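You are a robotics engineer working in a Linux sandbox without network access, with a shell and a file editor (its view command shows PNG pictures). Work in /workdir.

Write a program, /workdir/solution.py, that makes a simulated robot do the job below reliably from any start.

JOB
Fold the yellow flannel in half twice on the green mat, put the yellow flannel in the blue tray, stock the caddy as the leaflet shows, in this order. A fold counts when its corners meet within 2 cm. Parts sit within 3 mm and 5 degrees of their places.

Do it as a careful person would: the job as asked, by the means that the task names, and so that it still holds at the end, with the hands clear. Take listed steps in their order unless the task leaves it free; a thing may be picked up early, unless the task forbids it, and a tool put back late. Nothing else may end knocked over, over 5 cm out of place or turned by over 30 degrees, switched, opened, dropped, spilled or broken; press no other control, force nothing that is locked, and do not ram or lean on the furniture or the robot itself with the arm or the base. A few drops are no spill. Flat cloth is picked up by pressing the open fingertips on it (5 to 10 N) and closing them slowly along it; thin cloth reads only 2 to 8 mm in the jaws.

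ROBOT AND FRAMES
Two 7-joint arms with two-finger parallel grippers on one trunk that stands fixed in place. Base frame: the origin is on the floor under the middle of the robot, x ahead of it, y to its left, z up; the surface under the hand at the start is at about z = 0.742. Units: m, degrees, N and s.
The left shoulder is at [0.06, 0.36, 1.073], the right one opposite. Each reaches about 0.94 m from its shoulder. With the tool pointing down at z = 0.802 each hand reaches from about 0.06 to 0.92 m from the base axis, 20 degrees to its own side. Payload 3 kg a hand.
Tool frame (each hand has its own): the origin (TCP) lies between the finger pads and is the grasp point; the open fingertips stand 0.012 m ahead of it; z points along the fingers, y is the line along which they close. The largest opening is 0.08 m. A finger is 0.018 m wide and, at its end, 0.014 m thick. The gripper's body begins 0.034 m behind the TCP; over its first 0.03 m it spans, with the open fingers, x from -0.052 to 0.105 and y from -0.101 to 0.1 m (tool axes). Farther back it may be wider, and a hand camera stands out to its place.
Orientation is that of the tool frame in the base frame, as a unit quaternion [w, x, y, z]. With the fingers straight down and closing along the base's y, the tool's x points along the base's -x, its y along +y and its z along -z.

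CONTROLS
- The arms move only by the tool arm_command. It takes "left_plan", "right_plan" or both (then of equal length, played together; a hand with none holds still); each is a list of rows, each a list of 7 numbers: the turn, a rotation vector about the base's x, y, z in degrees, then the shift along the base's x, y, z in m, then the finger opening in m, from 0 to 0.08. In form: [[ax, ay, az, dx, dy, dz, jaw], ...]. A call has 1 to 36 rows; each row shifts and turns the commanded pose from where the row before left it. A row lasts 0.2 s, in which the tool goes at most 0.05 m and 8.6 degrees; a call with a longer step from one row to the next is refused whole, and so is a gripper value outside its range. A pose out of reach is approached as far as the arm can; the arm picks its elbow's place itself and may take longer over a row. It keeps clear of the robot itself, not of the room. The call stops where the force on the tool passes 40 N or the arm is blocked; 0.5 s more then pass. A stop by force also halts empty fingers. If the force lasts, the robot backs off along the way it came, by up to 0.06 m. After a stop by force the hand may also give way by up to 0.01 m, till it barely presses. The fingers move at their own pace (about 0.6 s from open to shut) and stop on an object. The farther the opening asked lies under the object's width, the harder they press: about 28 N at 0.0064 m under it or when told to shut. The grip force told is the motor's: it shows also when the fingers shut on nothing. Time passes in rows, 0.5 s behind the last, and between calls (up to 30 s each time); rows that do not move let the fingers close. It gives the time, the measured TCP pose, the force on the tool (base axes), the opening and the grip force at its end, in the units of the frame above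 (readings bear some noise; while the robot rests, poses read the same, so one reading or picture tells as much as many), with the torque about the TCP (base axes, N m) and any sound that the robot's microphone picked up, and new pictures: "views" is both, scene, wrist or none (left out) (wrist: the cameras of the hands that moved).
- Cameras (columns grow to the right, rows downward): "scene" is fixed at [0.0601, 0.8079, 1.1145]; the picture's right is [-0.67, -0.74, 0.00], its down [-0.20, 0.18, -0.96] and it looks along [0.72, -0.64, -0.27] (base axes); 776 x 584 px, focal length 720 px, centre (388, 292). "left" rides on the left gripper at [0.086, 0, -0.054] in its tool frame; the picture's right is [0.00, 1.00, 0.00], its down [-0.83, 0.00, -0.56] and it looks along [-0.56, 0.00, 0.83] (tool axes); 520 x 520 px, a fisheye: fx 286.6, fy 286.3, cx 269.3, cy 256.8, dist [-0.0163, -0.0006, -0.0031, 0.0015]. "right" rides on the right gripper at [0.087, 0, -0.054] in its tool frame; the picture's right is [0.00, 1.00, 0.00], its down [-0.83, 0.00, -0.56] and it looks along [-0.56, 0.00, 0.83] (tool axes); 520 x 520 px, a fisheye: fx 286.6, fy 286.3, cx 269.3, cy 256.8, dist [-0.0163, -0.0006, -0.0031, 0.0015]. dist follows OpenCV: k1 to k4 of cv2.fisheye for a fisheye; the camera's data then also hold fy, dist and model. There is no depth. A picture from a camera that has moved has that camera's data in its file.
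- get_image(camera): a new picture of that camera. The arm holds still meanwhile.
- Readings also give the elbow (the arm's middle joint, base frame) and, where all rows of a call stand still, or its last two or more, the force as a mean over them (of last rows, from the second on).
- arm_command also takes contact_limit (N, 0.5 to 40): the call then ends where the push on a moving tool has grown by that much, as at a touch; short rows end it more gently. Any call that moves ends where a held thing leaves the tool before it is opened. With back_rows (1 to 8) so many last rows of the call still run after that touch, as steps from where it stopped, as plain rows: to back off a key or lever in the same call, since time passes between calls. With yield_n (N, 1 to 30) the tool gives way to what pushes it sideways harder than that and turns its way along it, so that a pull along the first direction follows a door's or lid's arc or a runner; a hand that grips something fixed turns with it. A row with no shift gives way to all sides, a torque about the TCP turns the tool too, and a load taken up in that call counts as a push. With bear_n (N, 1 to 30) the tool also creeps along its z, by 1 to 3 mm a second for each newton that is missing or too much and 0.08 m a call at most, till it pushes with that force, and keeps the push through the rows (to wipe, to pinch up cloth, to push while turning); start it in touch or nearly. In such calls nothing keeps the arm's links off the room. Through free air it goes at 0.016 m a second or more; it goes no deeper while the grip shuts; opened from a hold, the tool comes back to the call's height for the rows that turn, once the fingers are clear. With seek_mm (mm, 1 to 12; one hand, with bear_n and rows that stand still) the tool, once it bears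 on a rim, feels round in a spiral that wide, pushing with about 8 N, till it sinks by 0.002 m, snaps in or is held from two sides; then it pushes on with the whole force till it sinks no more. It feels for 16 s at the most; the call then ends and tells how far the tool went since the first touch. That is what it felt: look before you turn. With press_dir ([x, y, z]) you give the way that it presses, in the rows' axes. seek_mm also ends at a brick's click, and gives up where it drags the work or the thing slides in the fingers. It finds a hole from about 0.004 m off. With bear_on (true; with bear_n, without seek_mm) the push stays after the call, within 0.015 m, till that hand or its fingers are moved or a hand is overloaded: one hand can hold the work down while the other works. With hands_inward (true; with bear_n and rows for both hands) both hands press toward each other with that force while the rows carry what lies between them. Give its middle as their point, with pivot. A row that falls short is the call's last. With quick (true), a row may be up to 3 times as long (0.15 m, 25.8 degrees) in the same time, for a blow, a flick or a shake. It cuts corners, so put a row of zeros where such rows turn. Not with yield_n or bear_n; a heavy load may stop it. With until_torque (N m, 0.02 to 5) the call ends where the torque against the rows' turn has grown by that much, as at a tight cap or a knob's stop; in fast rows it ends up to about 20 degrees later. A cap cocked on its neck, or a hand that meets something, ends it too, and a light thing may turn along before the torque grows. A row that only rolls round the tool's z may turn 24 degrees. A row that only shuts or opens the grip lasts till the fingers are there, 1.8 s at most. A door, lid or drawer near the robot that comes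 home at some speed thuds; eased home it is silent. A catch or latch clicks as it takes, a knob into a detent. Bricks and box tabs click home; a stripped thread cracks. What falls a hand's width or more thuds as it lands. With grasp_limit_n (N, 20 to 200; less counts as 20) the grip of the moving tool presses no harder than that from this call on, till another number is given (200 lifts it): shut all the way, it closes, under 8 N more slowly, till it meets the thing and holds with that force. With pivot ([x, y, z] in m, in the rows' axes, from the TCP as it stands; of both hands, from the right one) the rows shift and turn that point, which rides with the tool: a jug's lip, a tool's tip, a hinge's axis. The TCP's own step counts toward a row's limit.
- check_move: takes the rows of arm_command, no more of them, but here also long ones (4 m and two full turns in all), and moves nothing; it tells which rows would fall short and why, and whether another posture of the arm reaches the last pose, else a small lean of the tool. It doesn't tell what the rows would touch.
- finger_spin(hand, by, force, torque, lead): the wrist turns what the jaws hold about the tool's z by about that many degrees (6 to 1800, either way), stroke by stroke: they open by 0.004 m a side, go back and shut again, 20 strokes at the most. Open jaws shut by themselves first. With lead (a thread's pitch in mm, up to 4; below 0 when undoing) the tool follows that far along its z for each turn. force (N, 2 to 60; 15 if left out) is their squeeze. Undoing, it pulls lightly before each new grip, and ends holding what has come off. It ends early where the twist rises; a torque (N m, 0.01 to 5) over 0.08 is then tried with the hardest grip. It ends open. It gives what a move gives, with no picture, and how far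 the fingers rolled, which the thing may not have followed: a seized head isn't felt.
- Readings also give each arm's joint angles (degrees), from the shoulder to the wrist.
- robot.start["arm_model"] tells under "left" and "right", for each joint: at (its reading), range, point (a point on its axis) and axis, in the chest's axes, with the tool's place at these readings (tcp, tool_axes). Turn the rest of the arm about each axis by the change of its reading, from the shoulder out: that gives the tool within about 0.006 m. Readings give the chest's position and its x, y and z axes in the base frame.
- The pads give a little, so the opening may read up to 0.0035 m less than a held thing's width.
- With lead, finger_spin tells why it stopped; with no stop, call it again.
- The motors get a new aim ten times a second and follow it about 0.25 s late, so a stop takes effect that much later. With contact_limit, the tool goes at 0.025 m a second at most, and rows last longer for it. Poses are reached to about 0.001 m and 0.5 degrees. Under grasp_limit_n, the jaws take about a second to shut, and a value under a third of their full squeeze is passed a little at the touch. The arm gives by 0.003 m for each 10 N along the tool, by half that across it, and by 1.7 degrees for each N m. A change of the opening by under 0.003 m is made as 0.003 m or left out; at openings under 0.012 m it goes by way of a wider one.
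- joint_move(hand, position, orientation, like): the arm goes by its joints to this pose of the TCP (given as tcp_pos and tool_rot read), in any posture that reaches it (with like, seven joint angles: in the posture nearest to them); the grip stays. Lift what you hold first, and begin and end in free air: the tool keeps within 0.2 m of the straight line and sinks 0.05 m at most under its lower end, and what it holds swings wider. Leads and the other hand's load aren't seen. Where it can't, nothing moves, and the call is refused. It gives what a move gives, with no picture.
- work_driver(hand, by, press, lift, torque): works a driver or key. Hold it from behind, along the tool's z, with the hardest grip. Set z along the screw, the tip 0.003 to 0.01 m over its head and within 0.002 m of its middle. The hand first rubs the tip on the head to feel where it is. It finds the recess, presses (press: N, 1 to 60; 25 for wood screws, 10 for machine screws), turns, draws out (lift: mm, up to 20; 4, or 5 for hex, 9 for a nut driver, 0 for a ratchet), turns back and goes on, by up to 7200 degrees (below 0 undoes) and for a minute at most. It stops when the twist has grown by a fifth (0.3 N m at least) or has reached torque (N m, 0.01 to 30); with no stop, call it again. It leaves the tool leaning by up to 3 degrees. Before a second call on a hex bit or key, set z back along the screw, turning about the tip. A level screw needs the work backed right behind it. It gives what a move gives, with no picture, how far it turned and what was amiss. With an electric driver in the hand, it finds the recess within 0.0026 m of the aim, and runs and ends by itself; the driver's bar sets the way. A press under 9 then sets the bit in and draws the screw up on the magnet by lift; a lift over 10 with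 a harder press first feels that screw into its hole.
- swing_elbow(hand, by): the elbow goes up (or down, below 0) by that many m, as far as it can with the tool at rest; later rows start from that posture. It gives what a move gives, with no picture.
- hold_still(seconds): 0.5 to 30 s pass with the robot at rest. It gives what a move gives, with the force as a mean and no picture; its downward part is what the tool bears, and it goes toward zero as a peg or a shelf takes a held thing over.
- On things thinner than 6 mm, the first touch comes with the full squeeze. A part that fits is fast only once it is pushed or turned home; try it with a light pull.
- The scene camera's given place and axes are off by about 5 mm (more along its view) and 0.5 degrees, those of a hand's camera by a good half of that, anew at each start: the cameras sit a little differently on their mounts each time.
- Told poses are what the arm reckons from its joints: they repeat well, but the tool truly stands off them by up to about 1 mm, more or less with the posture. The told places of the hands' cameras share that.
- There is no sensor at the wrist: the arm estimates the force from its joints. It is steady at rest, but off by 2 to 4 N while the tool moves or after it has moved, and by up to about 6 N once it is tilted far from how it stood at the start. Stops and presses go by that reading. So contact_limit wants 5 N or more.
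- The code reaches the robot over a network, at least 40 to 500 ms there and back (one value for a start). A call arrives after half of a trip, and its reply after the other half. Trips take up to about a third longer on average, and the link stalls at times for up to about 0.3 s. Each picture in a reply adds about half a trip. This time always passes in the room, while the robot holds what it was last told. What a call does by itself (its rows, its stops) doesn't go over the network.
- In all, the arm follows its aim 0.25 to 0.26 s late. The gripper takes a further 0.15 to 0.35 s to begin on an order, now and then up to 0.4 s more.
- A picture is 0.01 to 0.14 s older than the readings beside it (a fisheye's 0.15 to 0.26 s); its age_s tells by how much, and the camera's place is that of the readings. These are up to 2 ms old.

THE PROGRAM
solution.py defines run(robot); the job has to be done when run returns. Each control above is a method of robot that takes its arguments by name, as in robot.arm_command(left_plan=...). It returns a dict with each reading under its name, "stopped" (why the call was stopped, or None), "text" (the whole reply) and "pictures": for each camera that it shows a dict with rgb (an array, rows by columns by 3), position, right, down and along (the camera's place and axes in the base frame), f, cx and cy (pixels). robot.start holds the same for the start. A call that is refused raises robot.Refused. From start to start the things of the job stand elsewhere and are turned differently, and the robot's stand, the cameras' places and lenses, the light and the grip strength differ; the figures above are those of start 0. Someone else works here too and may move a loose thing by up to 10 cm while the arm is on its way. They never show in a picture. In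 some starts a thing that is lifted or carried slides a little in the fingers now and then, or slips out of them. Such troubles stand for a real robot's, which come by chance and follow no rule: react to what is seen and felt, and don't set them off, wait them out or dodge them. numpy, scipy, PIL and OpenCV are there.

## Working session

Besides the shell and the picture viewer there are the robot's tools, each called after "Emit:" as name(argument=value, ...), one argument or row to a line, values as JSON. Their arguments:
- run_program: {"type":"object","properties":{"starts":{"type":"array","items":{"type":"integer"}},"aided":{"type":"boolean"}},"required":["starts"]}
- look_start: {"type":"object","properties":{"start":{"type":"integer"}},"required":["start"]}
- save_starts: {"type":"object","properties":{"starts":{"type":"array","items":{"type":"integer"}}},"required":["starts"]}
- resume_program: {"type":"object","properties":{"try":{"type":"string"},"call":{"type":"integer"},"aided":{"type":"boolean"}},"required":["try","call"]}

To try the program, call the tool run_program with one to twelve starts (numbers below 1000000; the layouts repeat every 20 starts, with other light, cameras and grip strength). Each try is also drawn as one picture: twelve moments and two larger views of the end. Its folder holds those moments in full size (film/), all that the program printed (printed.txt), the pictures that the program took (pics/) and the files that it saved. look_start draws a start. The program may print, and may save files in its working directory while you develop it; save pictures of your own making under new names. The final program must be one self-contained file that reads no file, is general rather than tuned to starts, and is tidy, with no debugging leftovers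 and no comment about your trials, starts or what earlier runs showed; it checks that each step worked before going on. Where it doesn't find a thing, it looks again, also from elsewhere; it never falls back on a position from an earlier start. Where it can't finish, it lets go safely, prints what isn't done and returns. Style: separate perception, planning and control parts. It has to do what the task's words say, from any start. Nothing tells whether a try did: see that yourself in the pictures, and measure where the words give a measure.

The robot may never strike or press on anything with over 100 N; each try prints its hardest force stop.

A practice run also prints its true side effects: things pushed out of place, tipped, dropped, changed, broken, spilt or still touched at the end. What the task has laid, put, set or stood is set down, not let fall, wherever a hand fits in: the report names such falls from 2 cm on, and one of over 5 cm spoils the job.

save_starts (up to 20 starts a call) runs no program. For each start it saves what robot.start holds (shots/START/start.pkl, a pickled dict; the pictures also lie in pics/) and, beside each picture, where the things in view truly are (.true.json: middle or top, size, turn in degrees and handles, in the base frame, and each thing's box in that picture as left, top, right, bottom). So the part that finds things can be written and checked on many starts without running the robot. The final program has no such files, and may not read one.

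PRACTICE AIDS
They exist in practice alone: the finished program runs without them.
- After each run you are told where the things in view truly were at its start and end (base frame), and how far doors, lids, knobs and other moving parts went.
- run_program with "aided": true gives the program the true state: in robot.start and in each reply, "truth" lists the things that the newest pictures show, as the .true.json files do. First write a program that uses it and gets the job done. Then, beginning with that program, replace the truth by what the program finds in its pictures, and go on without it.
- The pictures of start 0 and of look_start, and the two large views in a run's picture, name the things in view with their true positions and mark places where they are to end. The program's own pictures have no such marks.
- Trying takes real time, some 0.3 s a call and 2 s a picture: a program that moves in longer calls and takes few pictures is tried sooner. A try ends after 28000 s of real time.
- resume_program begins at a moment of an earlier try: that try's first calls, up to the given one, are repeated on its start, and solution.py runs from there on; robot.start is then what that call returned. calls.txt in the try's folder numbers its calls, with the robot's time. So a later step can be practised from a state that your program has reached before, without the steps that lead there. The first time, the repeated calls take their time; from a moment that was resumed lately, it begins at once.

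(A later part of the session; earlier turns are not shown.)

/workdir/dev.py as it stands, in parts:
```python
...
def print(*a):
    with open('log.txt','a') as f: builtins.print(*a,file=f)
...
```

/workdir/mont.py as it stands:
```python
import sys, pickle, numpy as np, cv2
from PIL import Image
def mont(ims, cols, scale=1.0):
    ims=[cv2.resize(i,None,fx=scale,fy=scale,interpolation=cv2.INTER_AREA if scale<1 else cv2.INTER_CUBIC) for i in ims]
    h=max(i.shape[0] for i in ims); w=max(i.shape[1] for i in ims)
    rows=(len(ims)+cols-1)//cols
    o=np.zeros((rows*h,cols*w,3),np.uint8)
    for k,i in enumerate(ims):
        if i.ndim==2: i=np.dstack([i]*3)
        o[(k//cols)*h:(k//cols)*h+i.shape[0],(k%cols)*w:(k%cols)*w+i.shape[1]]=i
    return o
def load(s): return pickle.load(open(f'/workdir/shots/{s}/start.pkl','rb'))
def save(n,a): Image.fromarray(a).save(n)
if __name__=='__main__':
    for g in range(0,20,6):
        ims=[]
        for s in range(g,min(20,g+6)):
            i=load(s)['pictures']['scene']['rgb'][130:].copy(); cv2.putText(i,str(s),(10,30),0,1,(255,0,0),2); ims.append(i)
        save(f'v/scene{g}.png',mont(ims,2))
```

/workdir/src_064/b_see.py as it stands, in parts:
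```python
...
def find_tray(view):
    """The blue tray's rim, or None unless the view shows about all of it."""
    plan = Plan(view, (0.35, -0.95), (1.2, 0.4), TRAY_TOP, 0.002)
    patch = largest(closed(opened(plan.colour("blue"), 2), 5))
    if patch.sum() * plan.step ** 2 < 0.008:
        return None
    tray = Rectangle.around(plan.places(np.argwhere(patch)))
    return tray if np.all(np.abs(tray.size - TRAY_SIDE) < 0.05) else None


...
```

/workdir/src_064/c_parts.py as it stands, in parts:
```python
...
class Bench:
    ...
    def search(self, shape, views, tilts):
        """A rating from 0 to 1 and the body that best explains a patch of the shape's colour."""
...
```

```bash
cd /workdir; for s in 183 198 187 193; do echo == $s; grep -n -B4 "redo the second\|redo the flannel has come" runs/067_start$s/log.txt | cut -c1-200; done; sed -n 255,438p src/b_see.py
```

```text
== 183
251-[180] see>look>wait t=344.4 r=1 {'seconds': 0.5} 
252-[181] survey>see>look t= r=2 {'camera': 'right'}  [[0.583, -0.122, 0.746], [0.582, -0.127, 0.745], [0.594, -0.126, 0.743], [0.584, -0.122, 0.748]] 0.26
253-[182] fold_second>move>head_for t=348.0 r=2   r:[0.5226, -0.5734, 1.002] F[-0.8, 0.9, 0.7] T[-0.16, -0.03, -0.12] w0.0801 g0.1 r0.34
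254-box [0.1779, 0.166] 2.0743 1.1169 0.9501
255:redo the second fold's corners do not meet
== 198
558-[435] see>look>wait t=948.1 r=1 {'seconds': 0.5} 
559-[436] survey>see>look t= r=3 {'camera': 'right'}  [[0.588, 0.125, 0.743], [0.578, 0.126, 0.743], [0.578, 0.132, 0.744], [0.581, 0.126, 0.747]] 0.27
560-[437] fold_second>move>head_for t=952.4 r=3   r:[0.5221, -0.3646, 1.0024] F[-0.2, -0.5, 0.5] T[0.03, -0.11, -0.02] w0.0796 g0.1 r0.11
561-box [0.1768, 0.1654] 1.2941 1.1129 0.956
562:redo the second fold's corners do not meet
== 187
632-[523] see_folded>move>head_for t=1056.1 r=1   r:[0.7601, -0.4396, 0.9028] F[1.4, -1.8, 2.7] T[0.13, 0.13, 0.04] w0.0796 g0.0 r0.23
633-[524] see>look>wait t=1057.3 r=1 {'seconds': 0.5} 
634-[525] see_folded>see>look t= r=2 {'camera': 'right'}  [[0.739, -0.354, 0.755], [0.737, -0.364, 0.753], [0.733, -0.364, 0.752], [0.736, -0.354, 0.756]] 0.26
635-box [0.1769, 0.1744] -14.824 1.0874 0.8851
636:redo the flannel has come open
== 193
241-[183] see_folded>move>head_for t=358.6 r=1   r:[0.7105, -0.2923, 0.9021] F[-0.2, 0.0, 0.5] T[-0.01, -0.04, -0.02] w0.0799 g0.0 r0.11
242-[184] see>look>wait t=359.8 r=1 {'seconds': 0.5} 
243-[185] see_folded>see>look t= r=2 {'camera': 'right'}  [[0.692, -0.204, 0.755], [0.687, -0.213, 0.756], [0.688, -0.209, 0.755], [0.686, -0.204, 0.756]] 0.2
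244-box [0.1857, 0.1516] -22.7825 0.8455 0.7542
245:redo the flannel has come open
        colours = view.sample(points)
        green = colours[..., 1] - colours[..., 0]
        inner, outer = green[:, :10].mean(1, keepdims=True), green[:, -10:].mean(1, keepdims=True)
        share = (green - outer) / np.maximum(inner - outer, 1)
        crossing = across[10] + (share[:, 10:-10].sum(1) - 0.5) * (across[1] - across[0])
        light, red, blue = colour_ratios(colours[:, -10:].mean(1))
        good = (view.shows(view.project(points)).all(1) & COLOURS["green"](*colour_ratios(colours[:, :10].mean(1)))
                & (np.abs(red) < 0.14) & (np.abs(blue) < 0.2) & (share[:, :10].std(1) < 0.1) & (share[:, -10:].std(1) < 0.1)
                & (np.abs(share - 0.5).max(1) < 0.8) & (np.linalg.norm(points[:, 24] - view.position, axis=1) < 0.55))
        if good.sum() >= 8:
            on_edge = points[:, 24] + crossing[:, None] * at(turn2d(mat.yaw) @ normal, 0)
            found.append((normal, view.project(on_edge[good]), z))
    return found


def calibrate(views, mat):
    """How each hand's camera sits on its mount, and where the mat truly lies, from views (hand -> list) of it."""
    shots = [(hand, view) for hand in views for view in views[hand]]

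    def unpack(values):
        offsets = values[3:].reshape(-1, 6)
        mounts = dict(zip(views, offsets[:len(views)] * MOUNT_SPREAD))
        fitted = [view.remounted(mounts[hand] + own * POSE_SPREAD) for (hand, view), own in zip(shots, offsets[len(views):])]
        return mounts, fitted, Rectangle(mat.middle + values[:2] / 1000, MAT_SIZE, mat.yaw + values[2] / 10)

    def misfit(values):
        _, fitted, guess = unpack(values)
        errors = [values[3:]]
        for view, edges in zip(fitted, measured):
            for normal, pixels, z in edges:
                places = view.on_plane(pixels, z)
                off = guess.local(places[:, :2]) @ normal - guess.size @ np.abs(normal) / 2
                errors.append(softened(off / (0.0025 * np.linalg.norm(places - view.position, axis=1))))
        return np.concatenate(errors)

    values = np.zeros(3 + 6 * (len(views) + len(shots)))
    for _ in range(3):
        _, fitted, guess = unpack(values)
        measured = [mat_edges(view, guess) for view in fitted]
        values = optimize.least_squares(misfit, values, method="lm", max_nfev=5 * len(values)).x
    mounts, _, mat = unpack(values)
    return mounts, mat


# ======================================================================================
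# Perception: the flannel
# ======================================================================================

FLANNEL_SIDE = 0.317     # of its silhouette
FLANNEL_Z = MAT_Z + 0.002


@dataclass(frozen=True, eq=False)
class Corner:
    """A corner of an outline, with the directions of its two edges and how far they run straight."""
    tip: np.ndarray
    ahead: np.ndarray       # anticlockwise along the outline
    back: np.ndarray
    run_ahead: float
    run_back: float

    @property
    def angle(self):
        return float(np.degrees(np.arccos(np.clip(self.ahead @ self.back, -1, 1))))

    @property
    def inward(self):
        return unit(self.ahead + self.back)

    @property
    def square(self):
        return abs(self.angle - 90) < 14 and min(self.run_ahead, self.run_back) > 0.035


class Flannel:
    """The flannel's silhouette on the bench, as one view shows it."""

    def __init__(self, view, middle, z=FLANNEL_Z):
        self.view = view
        self.plan = plan = Plan(view, middle - (0.32, 0.52), middle + (0.32, 0.36), z)
        core = largest(closed(opened(plan.colour("yellow"), 2), 9))
        self.mask = ndimage.binary_fill_holes(largest(opened(plan.colour("warm") & grown(core, 6), 1)))
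        self.area = self.mask.sum() * plan.step ** 2
        if self.area < 0.001:
            raise Trouble("the flannel is not in view")
        self.outline = plan.outline(self.mask)
        self.middle = plan.places(np.argwhere(self.mask).mean(0))
        self.depth = (ndimage.distance_transform_edt(self.mask) - ndimage.distance_transform_edt(~self.mask)) * plan.step

    def inside_by(self, places):
        return self.plan.sample(self.depth + 1, places) - 1

    def farthest(self, direction):
        return self.outline[np.argmax(self.outline @ direction)]

    def corners(self):
        """The outline's sharp convex corners."""
        line, reach = self.outline, 18
        ahead, back = np.roll(line, -reach, 0) - line, np.roll(line, reach, 0) - line
        inner = np.degrees(np.arctan2(ahead[:, 0] * back[:, 1] - ahead[:, 1] * back[:, 0], (ahead * back).sum(1))) % 360
        peaks = np.flatnonzero((inner == ndimage.minimum_filter1d(inner, 2 * reach + 1, mode="wrap")) & (inner < 135))
        return [self._corner_at(index) for index in peaks]

    def _corner_at(self, index):
        edges = []
        for way in (1, -1):
            points = self.outline[(index + way * np.arange(4, 300)) % len(self.outline)]
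            start = points[:28].mean(0)
            direction = unit(points[18:28].mean(0) - points[:10].mean(0))
            off = np.abs((points - start) @ left_of(direction)) > 0.002 + 0.1 * np.abs((points - start) @ direction)
            edges.append((start, direction, 0.004 + 0.001 * (np.argmax(off) if off.any() else len(off))))
        (p, u, run_u), (q, v, run_v) = edges
        tip = self.outline[index]
        if abs(u @ left_of(v)) > 0.5:
            meeting = p + u * ((q - p) @ left_of(v)) / (u @ left_of(v))
            tip = meeting if np.linalg.norm(meeting - tip) < 0.006 else tip
        return Corner(tip, u, v, run_u, run_v)

    def outer_corner(self, direction):
        """The square corner that stands out farthest in this direction, or None."""
        direction = unit(direction)
        found = [c for c in self.corners() if c.square and c.inward @ direction < -0.5
                 and (self.farthest(direction) - c.tip) @ direction < 0.025]
        return max(found, key=lambda c: c.tip @ direction, default=None)

    def reach(self, start, direction, half_width=0.008):
        """How far the silhouette extends from start in a direction, within a narrow band."""
        offsets = self.outline - start
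        band = np.abs(offsets @ left_of(direction)) < half_width
        return float((offsets[band] @ direction).max()) if band.any() else 0.0

    def ledge(self, place, inward, least=0.003):
        """How far an upper layer's edge lies behind the outline about a place, or 0 if none shows beyond least.
        Seen from outside, such an edge is a fine, wavy line."""
        depths, along = np.arange(0, 0.036, 0.0003), left_of(inward)
        starts = [place + aside * along for aside in np.arange(-0.03, 0.03, 0.001)]
        rim = np.array([start - self.reach(start, -inward, 0.002) * inward for start in starts])
        places = rim[:, None] + depths[:, None] * inward
        light = np.log(self.view.sample(np.dstack([places, np.full(places.shape[:2], FLANNEL_Z)]))[..., :2].sum(-1))
        slopes = ndimage.uniform_filter1d(np.abs(ndimage.gaussian_filter(light, (1.0, 1.5), order=(0, 1))), 3, axis=1)
        clearness = np.minimum(slopes / np.median(slopes[:, 10:]), 6) * (depths >= least)
        score, summed = np.zeros((2, len(depths)))
        for row in clearness:
            steps = np.array([np.roll(score, step) - abs(step) for step in range(-2, 3)])
            score, summed = steps.max(0) + row, summed[(np.arange(len(depths)) + 2 - steps.argmax(0)) % len(depths)] + depths
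        note("ledge", least, round(1000 * summed[np.argmax(score)] / len(rim), 1), round(score.max() / len(rim), 1))
        return summed[np.argmax(score)] / len(rim) if score.max() / len(rim) > 3.5 else 0.0

    def spread_sheet(self):
        """The flannel's square if it lies open from its near edge to well past its middle, else None."""
        left, right = self.outer_corner([-1, 1]), self.outer_corner([-1, -1])
        if left is None or right is None:
            return None
        side, across = np.linalg.norm(left.tip - right.tip), unit(left.tip - right.tip)
        sheet = Rectangle((left.tip + right.tip) / 2 - FLANNEL_SIDE / 2 * left_of(across), np.array([FLANNEL_SIDE, side]),
                          angle_of(across) - 90)
        depths, asides = np.arange(0.0, 0.205, 0.01) - FLANNEL_SIDE / 2, np.linspace(-side / 2, side / 2, 25)
        rim = ([sheet.place(depth, way * side / 2) for depth in depths for way in (-1, 1)]
               + [sheet.place(depths[0], aside) for aside in asides])
        gaps = self.inside_by(np.array(rim))
        note("sheet", side, sheet.yaw, gaps.min(), gaps.max(), left.tip, right.tip)
        if abs(side - FLANNEL_SIDE) < 0.012 and abs(sheet.yaw) < 15 and gaps.min() > -0.011 and gaps.max() < 0.008:
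            return sheet
        return None

    def box(self):
        return Rectangle.around(self.outline)

    def is_folded(self, times, slack=0.0):
        """Whether the silhouette is the full rectangle of a flannel folded once or twice, with no layer standing out."""
        box = self.box()
        sides = np.array([FLANNEL_SIDE / 2, FLANNEL_SIDE / times])
        over = np.sort(box.size) - sides
        note("box", box.size, box.yaw, self.area / sides.prod(), self.area / box.size.prod())
        return bool(np.all(over > -0.008 - slack) and over.max() < 0.012 + 0.003 * times + slack
                    and self.area > (0.95 - 8 * slack) * sides.prod() and self.area > (0.875 + 0.025 * times - 2 * slack) * box.size.prod())

    def lies_in(self, tray):
        """Whether all of the flannel shows within the tray's rim."""
        pixels = self.view.project(np.column_stack([self.outline, np.full(len(self.outline), FLANNEL_Z)]))
        note("inside", tray.outside_by(self.view.on_plane(pixels, TRAY_TOP)[:, :2]).max())
        return tray.outside_by(self.view.on_plane(pixels, TRAY_TOP)[:, :2]).max() < 0
```

```bash
cd /workdir; python3 - <<'E'
from mont import *
L=lambda p:np.array(Image.open(p).convert('RGB'))
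r='runs/067_start'
ims=[L(r+'197/c%03d_%s.png'%x) for x in ((241,'right'),(252,'left'),(261,'right'))]+[L(r+'193/c185_right.png'),L(r+'187/c525_right.png'),L(r+'183/c181_right.png')]
save('v/a.png',mont(ims,3))
E
```

```text
(no output)
```

View /workdir/v/a.png

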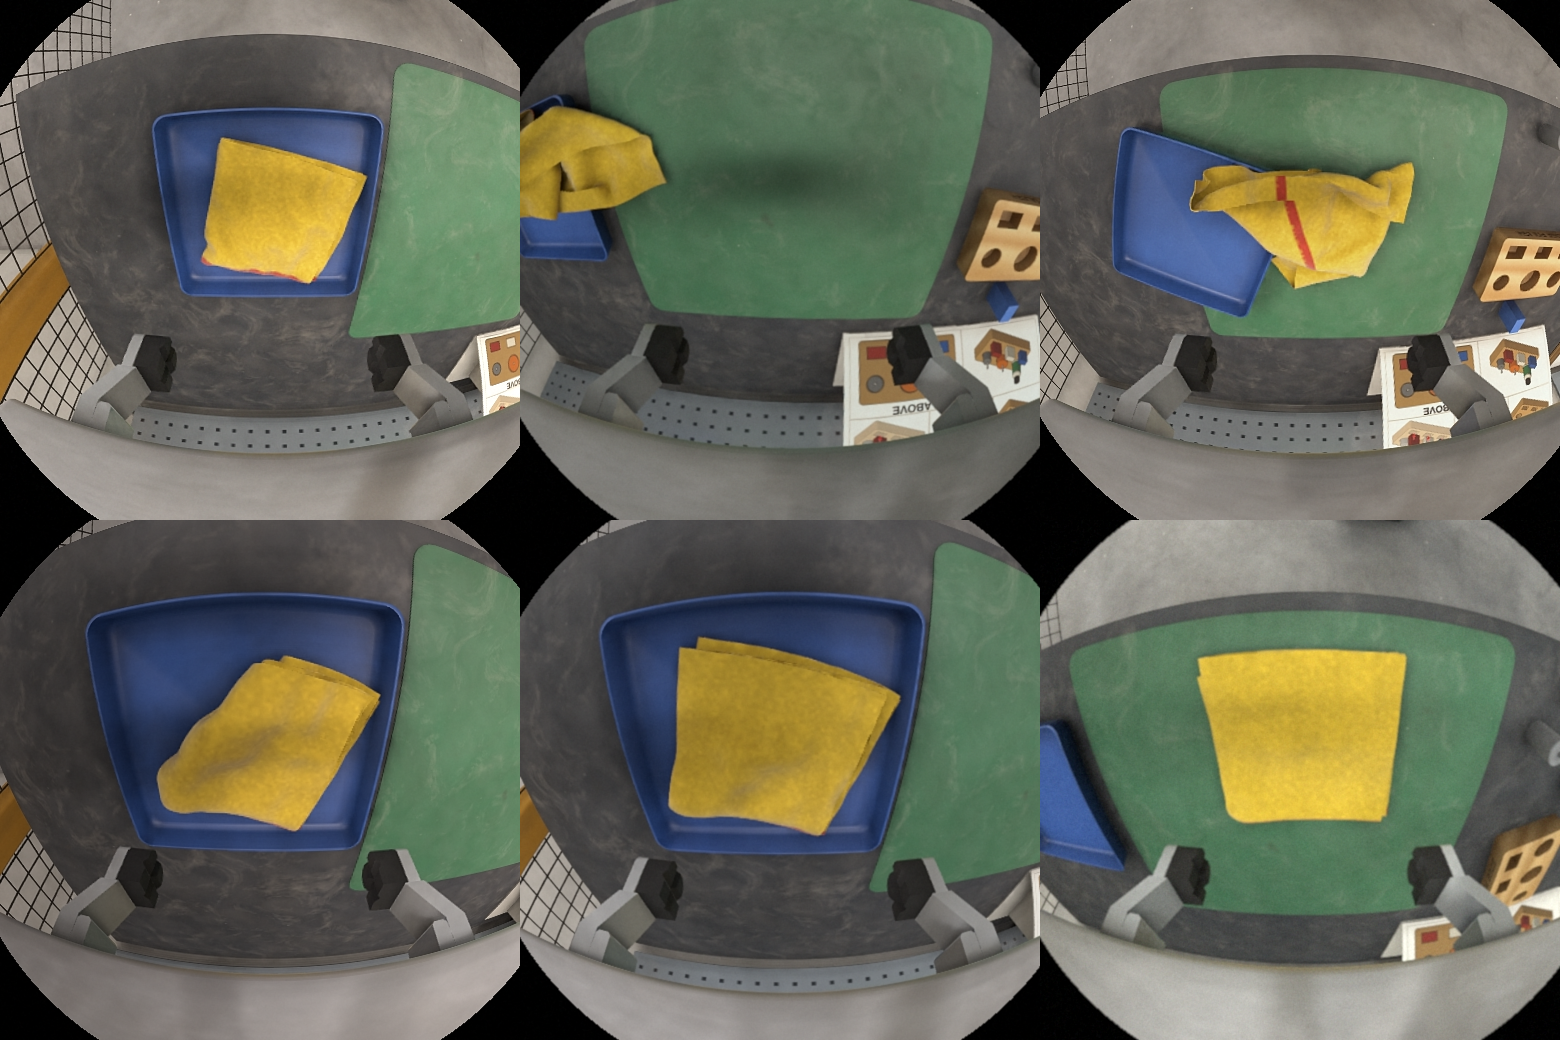

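```bash
cd /workdir; python3 - <<'E'
from mont import *
import glob,json
L=lambda p:np.array(Image.open(p).convert('RGB'))
fs=[f for f in sorted(glob.glob('runs/067_start197/c*.png')) if 270<int(f.split('/c')[1][:3])<425]
ims=[]
for f in fs:
    t=[x for x in json.load(open(f[:-3]+'json'))['truth'] if x['name']=='blue tray']
    print(f[-14:],t and (t[0]['middle'],t[0].get('turn')))
    i=L(f).copy(); cv2.putText(i,f[-14:-4],(10,30),0,1,(255,255,255),2); ims.append(i)
save('v/a.png',mont(ims[:15],5,0.6))
E
```

```text
Traceback (most recent call last):
  File "<stdin>", line 8, in <module>
KeyError: 'middle'
```

View /workdir/v/a.png

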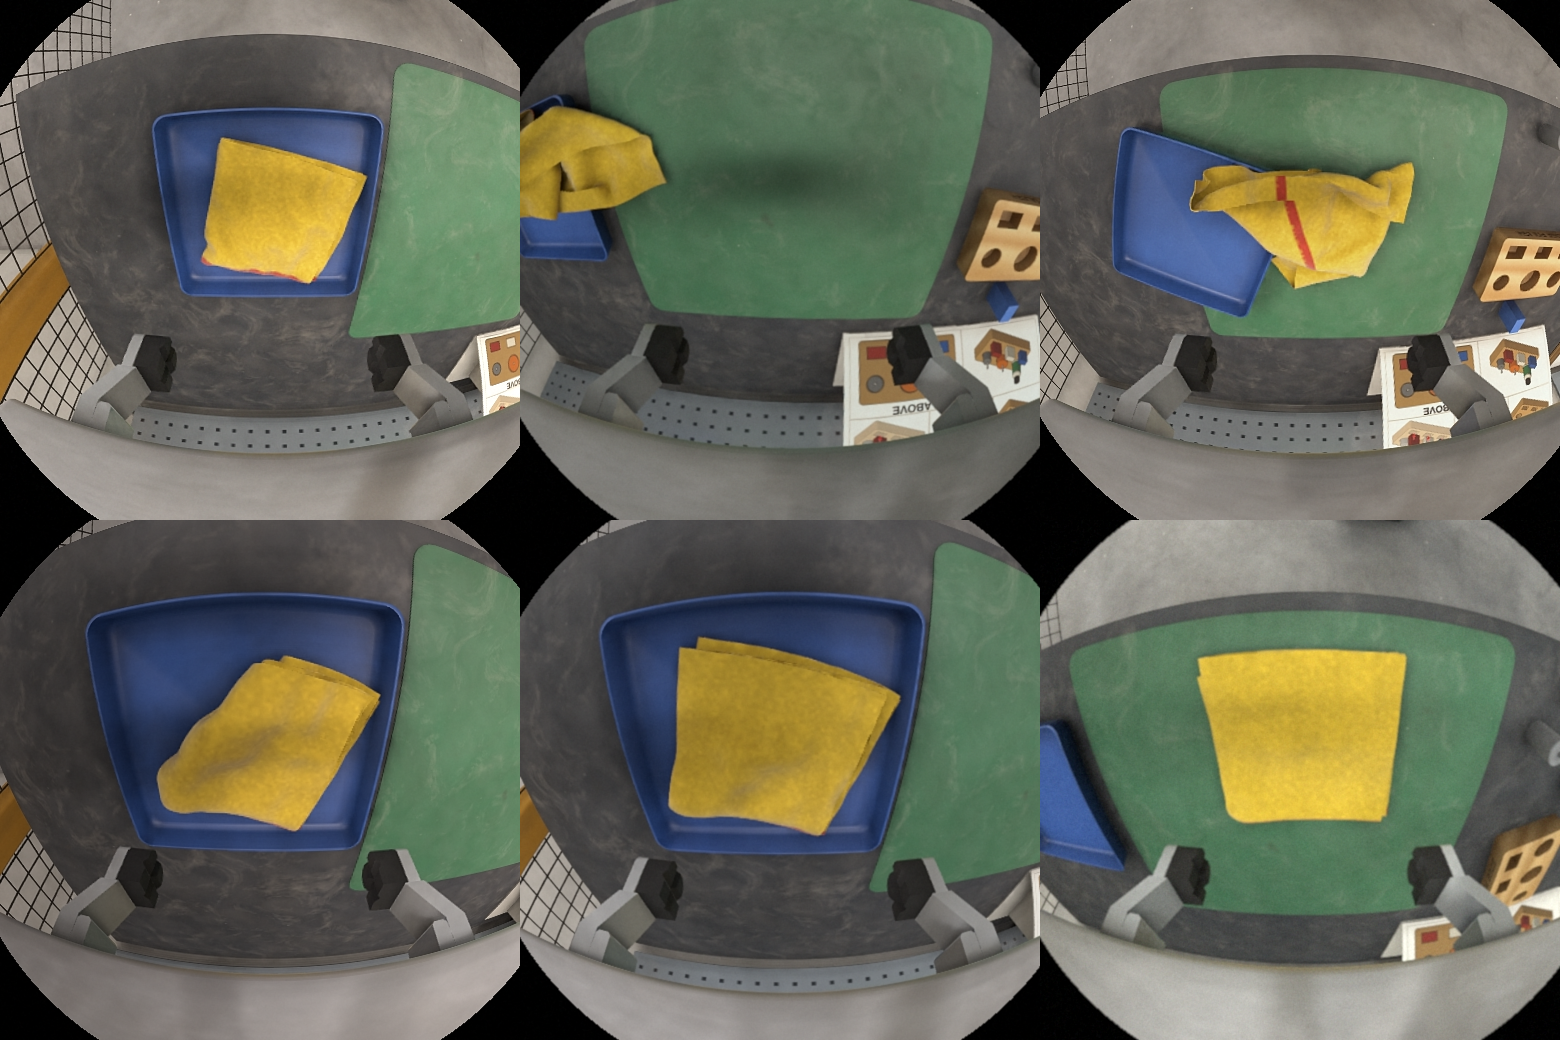

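```bash
cd /workdir; python3 - <<'E'
from mont import *
import glob,json
L=lambda p:np.array(Image.open(p).convert('RGB'))
fs=[f for f in sorted(glob.glob('runs/067_start197/c*.png')) if 250<int(f.split('/c')[1][:3])<425]
ims=[]
for f in fs:
    t=[x for x in json.load(open(f[:-3]+'json'))['truth'] if x['name']=='blue tray']
    print(f[-14:],t and {k:v for k,v in t[0].items() if k not in('name','box','size')})
    i=L(f).copy(); cv2.putText(i,f[-14:-4],(10,30),0,1,(255,255,255),2); ims.append(i)
save('v/a.png',mont(ims[:15],5,0.6))
E
```

```text
/c252_left.png {'centre': [0.778, -0.36, 0.755], 'yaw': -90.0, 'tilt': 0, 'foot_top_z': [0.74, 0.77]}
c261_right.png {'centre': [0.788, -0.21, 0.757], 'yaw': -114.0, 'tilt': 0, 'foot_top_z': [0.742, 0.772]}
c264_right.png {'centre': [0.788, -0.21, 0.757], 'yaw': -114.0, 'tilt': 0, 'foot_top_z': [0.742, 0.772]}
/c275_left.png {'centre': [0.788, -0.21, 0.757], 'yaw': -114.0, 'tilt': 0, 'foot_top_z': [0.742, 0.772]}
c284_right.png {'centre': [0.789, -0.21, 0.757], 'yaw': -114.0, 'tilt': 0, 'foot_top_z': [0.742, 0.772]}
c287_right.png {'centre': [0.789, -0.21, 0.757], 'yaw': -114.0, 'tilt': 0, 'foot_top_z': [0.742, 0.772]}
/c299_left.png {'centre': [0.788, -0.21, 0.757], 'yaw': -114.0, 'tilt': 0, 'foot_top_z': [0.742, 0.772]}
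c307_right.png {'centre': [0.788, -0.21, 0.757], 'yaw': -114.0, 'tilt': 0, 'foot_top_z': [0.742, 0.772]}
c310_right.png {'centre': [0.788, -0.21, 0.757], 'yaw': -114.0, 'tilt': 0, 'foot_top_z': [0.742, 0.772]}
c319_right.png {'centre': [0.788, -0.21, 0.757], 'yaw': -114.0, 'tilt': 0, 'foot_top_z': [0.742, 0.772]}
c322_right.png {'centre': [0.788, -0.21, 0.757], 'yaw': -114.0, 'tilt': 0, 'foot_top_z': [0.742, 0.772]}
/c333_left.png {'centre': [0.788, -0.21, 0.757], 'yaw': -114.0, 'tilt': 0, 'foot_top_z': [0.742, 0.772]}
c345_right.png {'centre': [0.758, 0.022, 0.771], 'yaw': -177.0, 'tilt': 7, 'foot_top_z': [0.741, 0.8]}
c352_right.png {'centre': [0.762, 0.021, 0.757], 'yaw': -177.0, 'tilt': 0, 'foot_top_z': [0.742, 0.772]}
c355_right.png {'centre': [0.762, 0.021, 0.757], 'yaw': -177.0, 'tilt': 0, 'foot_top_z': [0.742, 0.772]}
/c366_left.png {'centre': [0.762, 0.021, 0.757], 'yaw': -177.0, 'tilt': 0, 'foot_top_z': [0.742, 0.772]}
c377_right.png {'centre': [0.762, 0.021, 0.757], 'yaw': -177.0, 'tilt': 0, 'foot_top_z': [0.742, 0.772]}
c380_right.png {'centre': [0.762, 0.021, 0.757], 'yaw': -177.0, 'tilt': 0, 'foot_top_z': [0.742, 0.772]}
/c391_left.png {'centre': [0.762, 0.021, 0.757], 'yaw': -177.0, 'tilt': 0, 'foot_top_z': [0.742, 0.772]}
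c403_right.png {'centre': [0.762, 0.021, 0.757], 'yaw': -177.0, 'tilt': 0, 'foot_top_z': [0.742, 0.772]}
c416_right.png {'centre': [0.762, 0.021, 0.757], 'yaw': -177.0, 'tilt': 0, 'foot_top_z': [0.742, 0.772]}
```

View /workdir/v/a.png

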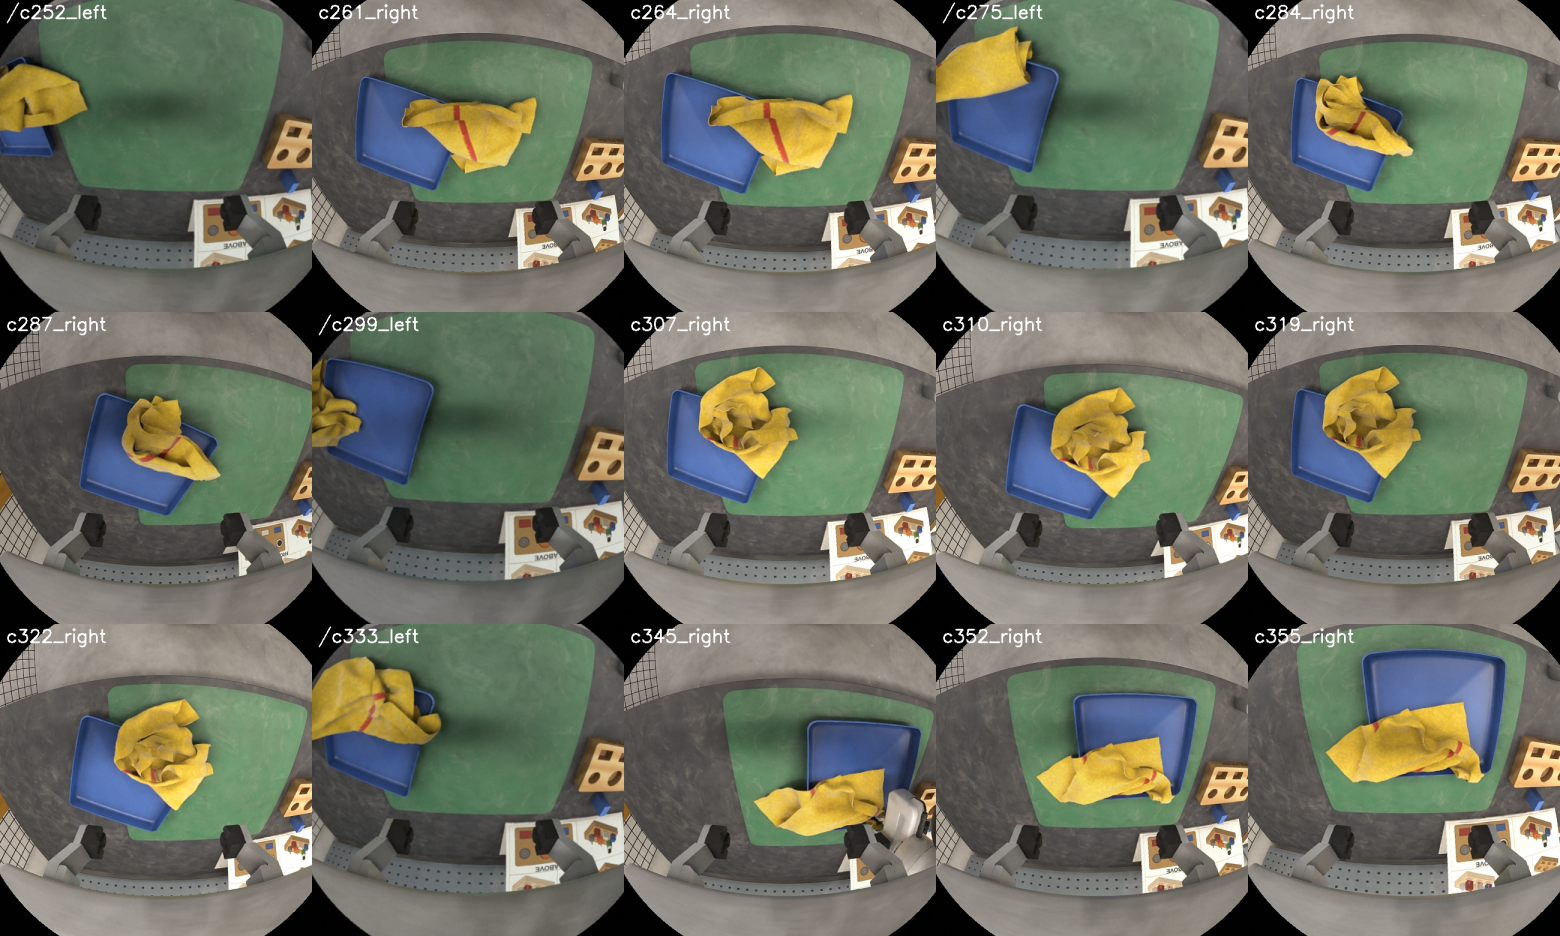

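```bash
cd /workdir; cat > t_box.py <<'E'
import sys,glob,re,ast,numpy as np
out={'first':[],'second':[],'tray':[]}
for d in sorted(sum([glob.glob(f'runs/{r}*') for r in sys.argv[1:]],[])):
    stage=None;C=None
    for l in open(d+'/log.txt'):
        if l.startswith('STAGE'): stage=l.split()[1]
        c=re.search(r'(\[\[.*\]\]) ([0-9.]+)',l)
        if c and l.startswith('['): C=np.array(ast.literal_eval(c.group(1))); op=float(c.group(2)); n=l[1:l.index(']')]
        b=re.match(r'box \[(.*), (.*)\] (\S+) (\S+) (\S+)',l)
        if b and stage in out:
            v=[float(x) for x in b.groups()]; D=np.linalg.norm(C[:,None]-C,axis=2)
            if stage=='first':
                o=np.argsort(C[:,1]); gap=max(D[o[0],o[1]],D[o[2],o[3]])
            else: gap=D.max()
            out[stage].append((d[5:8]+'_'+d[14:],n,*v,gap,op,np.ptp(C[:,0]),np.ptp(C[:,1]))); stage=None
for s,key in (('second',2),('tray',6)):
    print(s)
    for r in sorted(out[s],key=lambda r:r[key]): print(f"{r[0]}:{r[1]:>3} {r[2]*1000:.0f} {r[3]*1000:.0f} yaw{r[4]:.0f} a{r[5]:.2f} f{r[6]:.3f} gap {r[7]*1000:.0f} (x{r[9]*1000:.0f} y{r[10]*1000:.0f}) op{r[8]}")
E
python3 t_box.py 061 062 064 067
```

```text
second
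062_159:303 165 168 yaw-0 a1.06 f0.961 gap 9 (x7 y4) op0.26
064_169:157 166 168 yaw1 a1.06 f0.952 gap 9 (x8 y7) op0.26
067_181:265 167 168 yaw-0 a1.06 f0.957 gap 10 (x10 y8) op0.26
067_185:136 167 166 yaw4 a1.06 f0.959 gap 10 (x5 y10) op0.26
062_153:148 167 169 yaw2 a1.07 f0.956 gap 13 (x3 y13) op0.26
064_172:147 167 167 yaw2 a1.07 f0.962 gap 10 (x9 y3) op0.26
067_197:199 167 169 yaw4 a1.07 f0.954 gap 14 (x7 y12) op0.26
067_187:498 168 167 yaw4 a1.08 f0.974 gap 7 (x7 y3) op0.26
064_177:437 169 166 yaw1 a1.06 f0.954 gap 19 (x11 y17) op0.26
064_166:182 169 166 yaw3 a1.05 f0.942 gap 14 (x12 y6) op0.26
067_192:157 169 163 yaw4 a1.05 f0.959 gap 8 (x7 y6) op0.26
067_193:158 169 167 yaw6 a1.08 f0.964 gap 11 (x7 y8) op0.26
062_148:136 169 166 yaw4 a1.07 f0.962 gap 10 (x2 y9) op0.26
062_158:397 169 166 yaw3 a1.08 f0.963 gap 16 (x12 y11) op0.25
064_177:173 169 163 yaw1 a1.06 f0.961 gap 12 (x11 y2) op0.25
067_189:151 170 164 yaw0 a1.06 f0.955 gap 11 (x11 y5) op0.26
067_192:315 171 164 yaw1 a1.08 f0.967 gap 7 (x6 y4) op0.26
067_180:397 171 166 yaw5 a1.08 f0.952 gap 10 (x7 y7) op0.26
062_142:169 171 167 yaw2 a1.08 f0.953 gap 8 (x8 y4) op0.26
067_193:501 171 165 yaw4 a1.08 f0.964 gap 9 (x8 y4) op0.25
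062_157:241 171 168 yaw-2 a1.10 f0.965 gap 16 (x9 y14) op0.26
064_164:298 171 169 yaw2 a1.08 f0.936 gap 16 (x9 y12) op0.27
062_143:289 172 166 yaw-1 a1.11 f0.975 gap 18 (x6 y18) op0.26
062_141:249 172 166 yaw4 a1.09 f0.958 gap 9 (x9 y4) op0.25
064_172:371 172 168 yaw0 a1.11 f0.963 gap 11 (x10 y9) op0.26
067_186:414 172 166 yaw1 a1.10 f0.964 gap 12 (x6 y11) op0.26
067_187:156 172 167 yaw1 a1.08 f0.945 gap 12 (x10 y9) op0.26
064_165:212 172 170 yaw-0 a1.12 f0.960 gap 19 (x10 y18) op0.26
067_180:218 173 161 yaw1 a1.07 f0.963 gap 10 (x9 y3) op0.26
067_181:415 173 167 yaw-1 a1.09 f0.946 gap 11 (x11 y4) op0.26
067_194:356 173 167 yaw2 a1.09 f0.951 gap 13 (x11 y7) op0.26
064_167:165 173 170 yaw-0 a1.11 f0.951 gap 16 (x10 y15) op0.26
067_189:387 173 163 yaw0 a1.08 f0.960 gap 16 (x10 y7) op0.25
067_181:128 175 168 yaw1 a1.08 f0.925 gap 19 (x7 y18) op0.26
067_192:449 175 167 yaw-1 a1.11 f0.954 gap 10 (x9 y8) op0.27
062_144:367 175 170 yaw0 a1.12 f0.946 gap 22 (x10 y20) op0.27
067_187:289 176 164 yaw-1 a1.10 f0.954 gap 15 (x11 y4) op0.25
062_146:236 176 168 yaw-0 a1.09 f0.926 gap 13 (x11 y6) op0.25
067_198:436 177 165 yaw1 a1.11 f0.956 gap 12 (x10 y7) op0.27
067_183:181 178 166 yaw2 a1.12 f0.950 gap 12 (x12 y5) op0.26
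062_141:431 180 163 yaw-2 a1.10 f0.944 gap 19 (x18 y9) op0.26
064_163:371 182 177 yaw0 a1.17 f0.911 gap 21 (x11 y20) op0.26
062_158:213 212 250 yaw-2 a1.50 f0.707 gap 223 (x59 y216) op0.35
tray
067_193:185 186 152 yaw-23 a0.85 f0.754 gap 10 (x6 y9) op0.2
062_158:423 160 164 yaw-4 a0.88 f0.839 gap 65 (x49 y47) op0.2
067_187:525 177 174 yaw-15 a1.09 f0.885 gap 12 (x6 y10) op0.26
067_180:424 178 165 yaw-14 a1.06 f0.911 gap 9 (x6 y5) op0.25
067_192:475 176 173 yaw-24 a1.10 f0.912 gap 10 (x9 y3) op0.26
064_167:188 171 173 yaw-13 a1.08 f0.913 gap 19 (x17 y13) op0.25
067_187:316 180 165 yaw-15 a1.08 f0.916 gap 14 (x8 y5) op0.25
067_192:491 174 172 yaw-24 a1.10 f0.921 gap 11 (x11 y4) op0.26
064_172:394 171 164 yaw-24 a1.03 f0.923 gap 10 (x8 y4) op0.25
067_189:178 167 171 yaw-19 a1.05 f0.925 gap 13 (x10 y11) op0.26
064_177:460 167 171 yaw-12 a1.06 f0.929 gap 26 (x13 y24) op0.26
067_187:182 170 168 yaw-14 a1.06 f0.933 gap 13 (x12 y8) op0.25
064_172:170 164 167 yaw-12 a1.02 f0.935 gap 18 (x7 y16) op0.25
062_157:266 170 167 yaw-19 a1.06 f0.936 gap 16 (x10 y15) op0.26
067_194:383 176 167 yaw-19 a1.09 f0.937 gap 12 (x9 y1) op0.26
067_189:414 172 165 yaw-15 a1.06 f0.939 gap 16 (x9 y10) op0.26
062_143:314 168 170 yaw-16 a1.07 f0.940 gap 17 (x9 y15) op0.25
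062_141:274 169 164 yaw-16 a1.04 f0.944 gap 13 (x11 y5) op0.25
062_146:261 166 169 yaw-17 a1.05 f0.944 gap 12 (x12 y4) op0.26
067_181:155 174 166 yaw-14 a1.08 f0.944 gap 9 (x7 y8) op0.26
067_193:527 168 166 yaw-16 a1.05 f0.945 gap 11 (x9 y6) op0.26
064_166:205 165 165 yaw-16 a1.02 f0.946 gap 12 (x8 y5) op0.25
067_197:225 168 166 yaw-14 a1.05 f0.947 gap 13 (x6 y10) op0.25
067_181:292 172 168 yaw-17 a1.09 f0.951 gap 13 (x13 y6) op0.26
067_185:163 168 164 yaw-15 a1.05 f0.953 gap 16 (x10 y10) op0.25
067_181:442 168 169 yaw-14 a1.08 f0.954 gap 11 (x10 y4) op0.26
067_180:244 169 166 yaw-11 a1.07 f0.955 gap 11 (x8 y9) op0.25
064_165:234 166 165 yaw-17 a1.04 f0.956 gap 18 (x5 y15) op0.25
064_169:179 164 165 yaw-16 a1.03 f0.956 gap 10 (x8 y5) op0.25
062_153:173 162 168 yaw-15 a1.03 f0.957 gap 12 (x3 y11) op0.26
064_164:321 168 164 yaw-15 a1.05 f0.958 gap 11 (x4 y11) op0.25
067_192:341 168 164 yaw-14 a1.05 f0.958 gap 12 (x6 y8) op0.26
062_144:392 165 167 yaw-17 a1.06 f0.959 gap 18 (x5 y18) op0.25
062_142:194 165 163 yaw-13 a1.03 f0.960 gap 8 (x6 y2) op0.25
064_177:195 166 166 yaw-19 a1.06 f0.961 gap 12 (x10 y7) op0.26
062_159:328 164 165 yaw-15 a1.03 f0.961 gap 8 (x6 y5) op0.25
067_186:440 170 166 yaw-17 a1.08 f0.961 gap 12 (x7 y8) op0.26
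062_148:162 165 164 yaw-14 a1.04 f0.966 gap 9 (x1 y7) op0.25
067_192:184 169 163 yaw-17 a1.06 f0.970 gap 7 (x4 y4) op0.26
```

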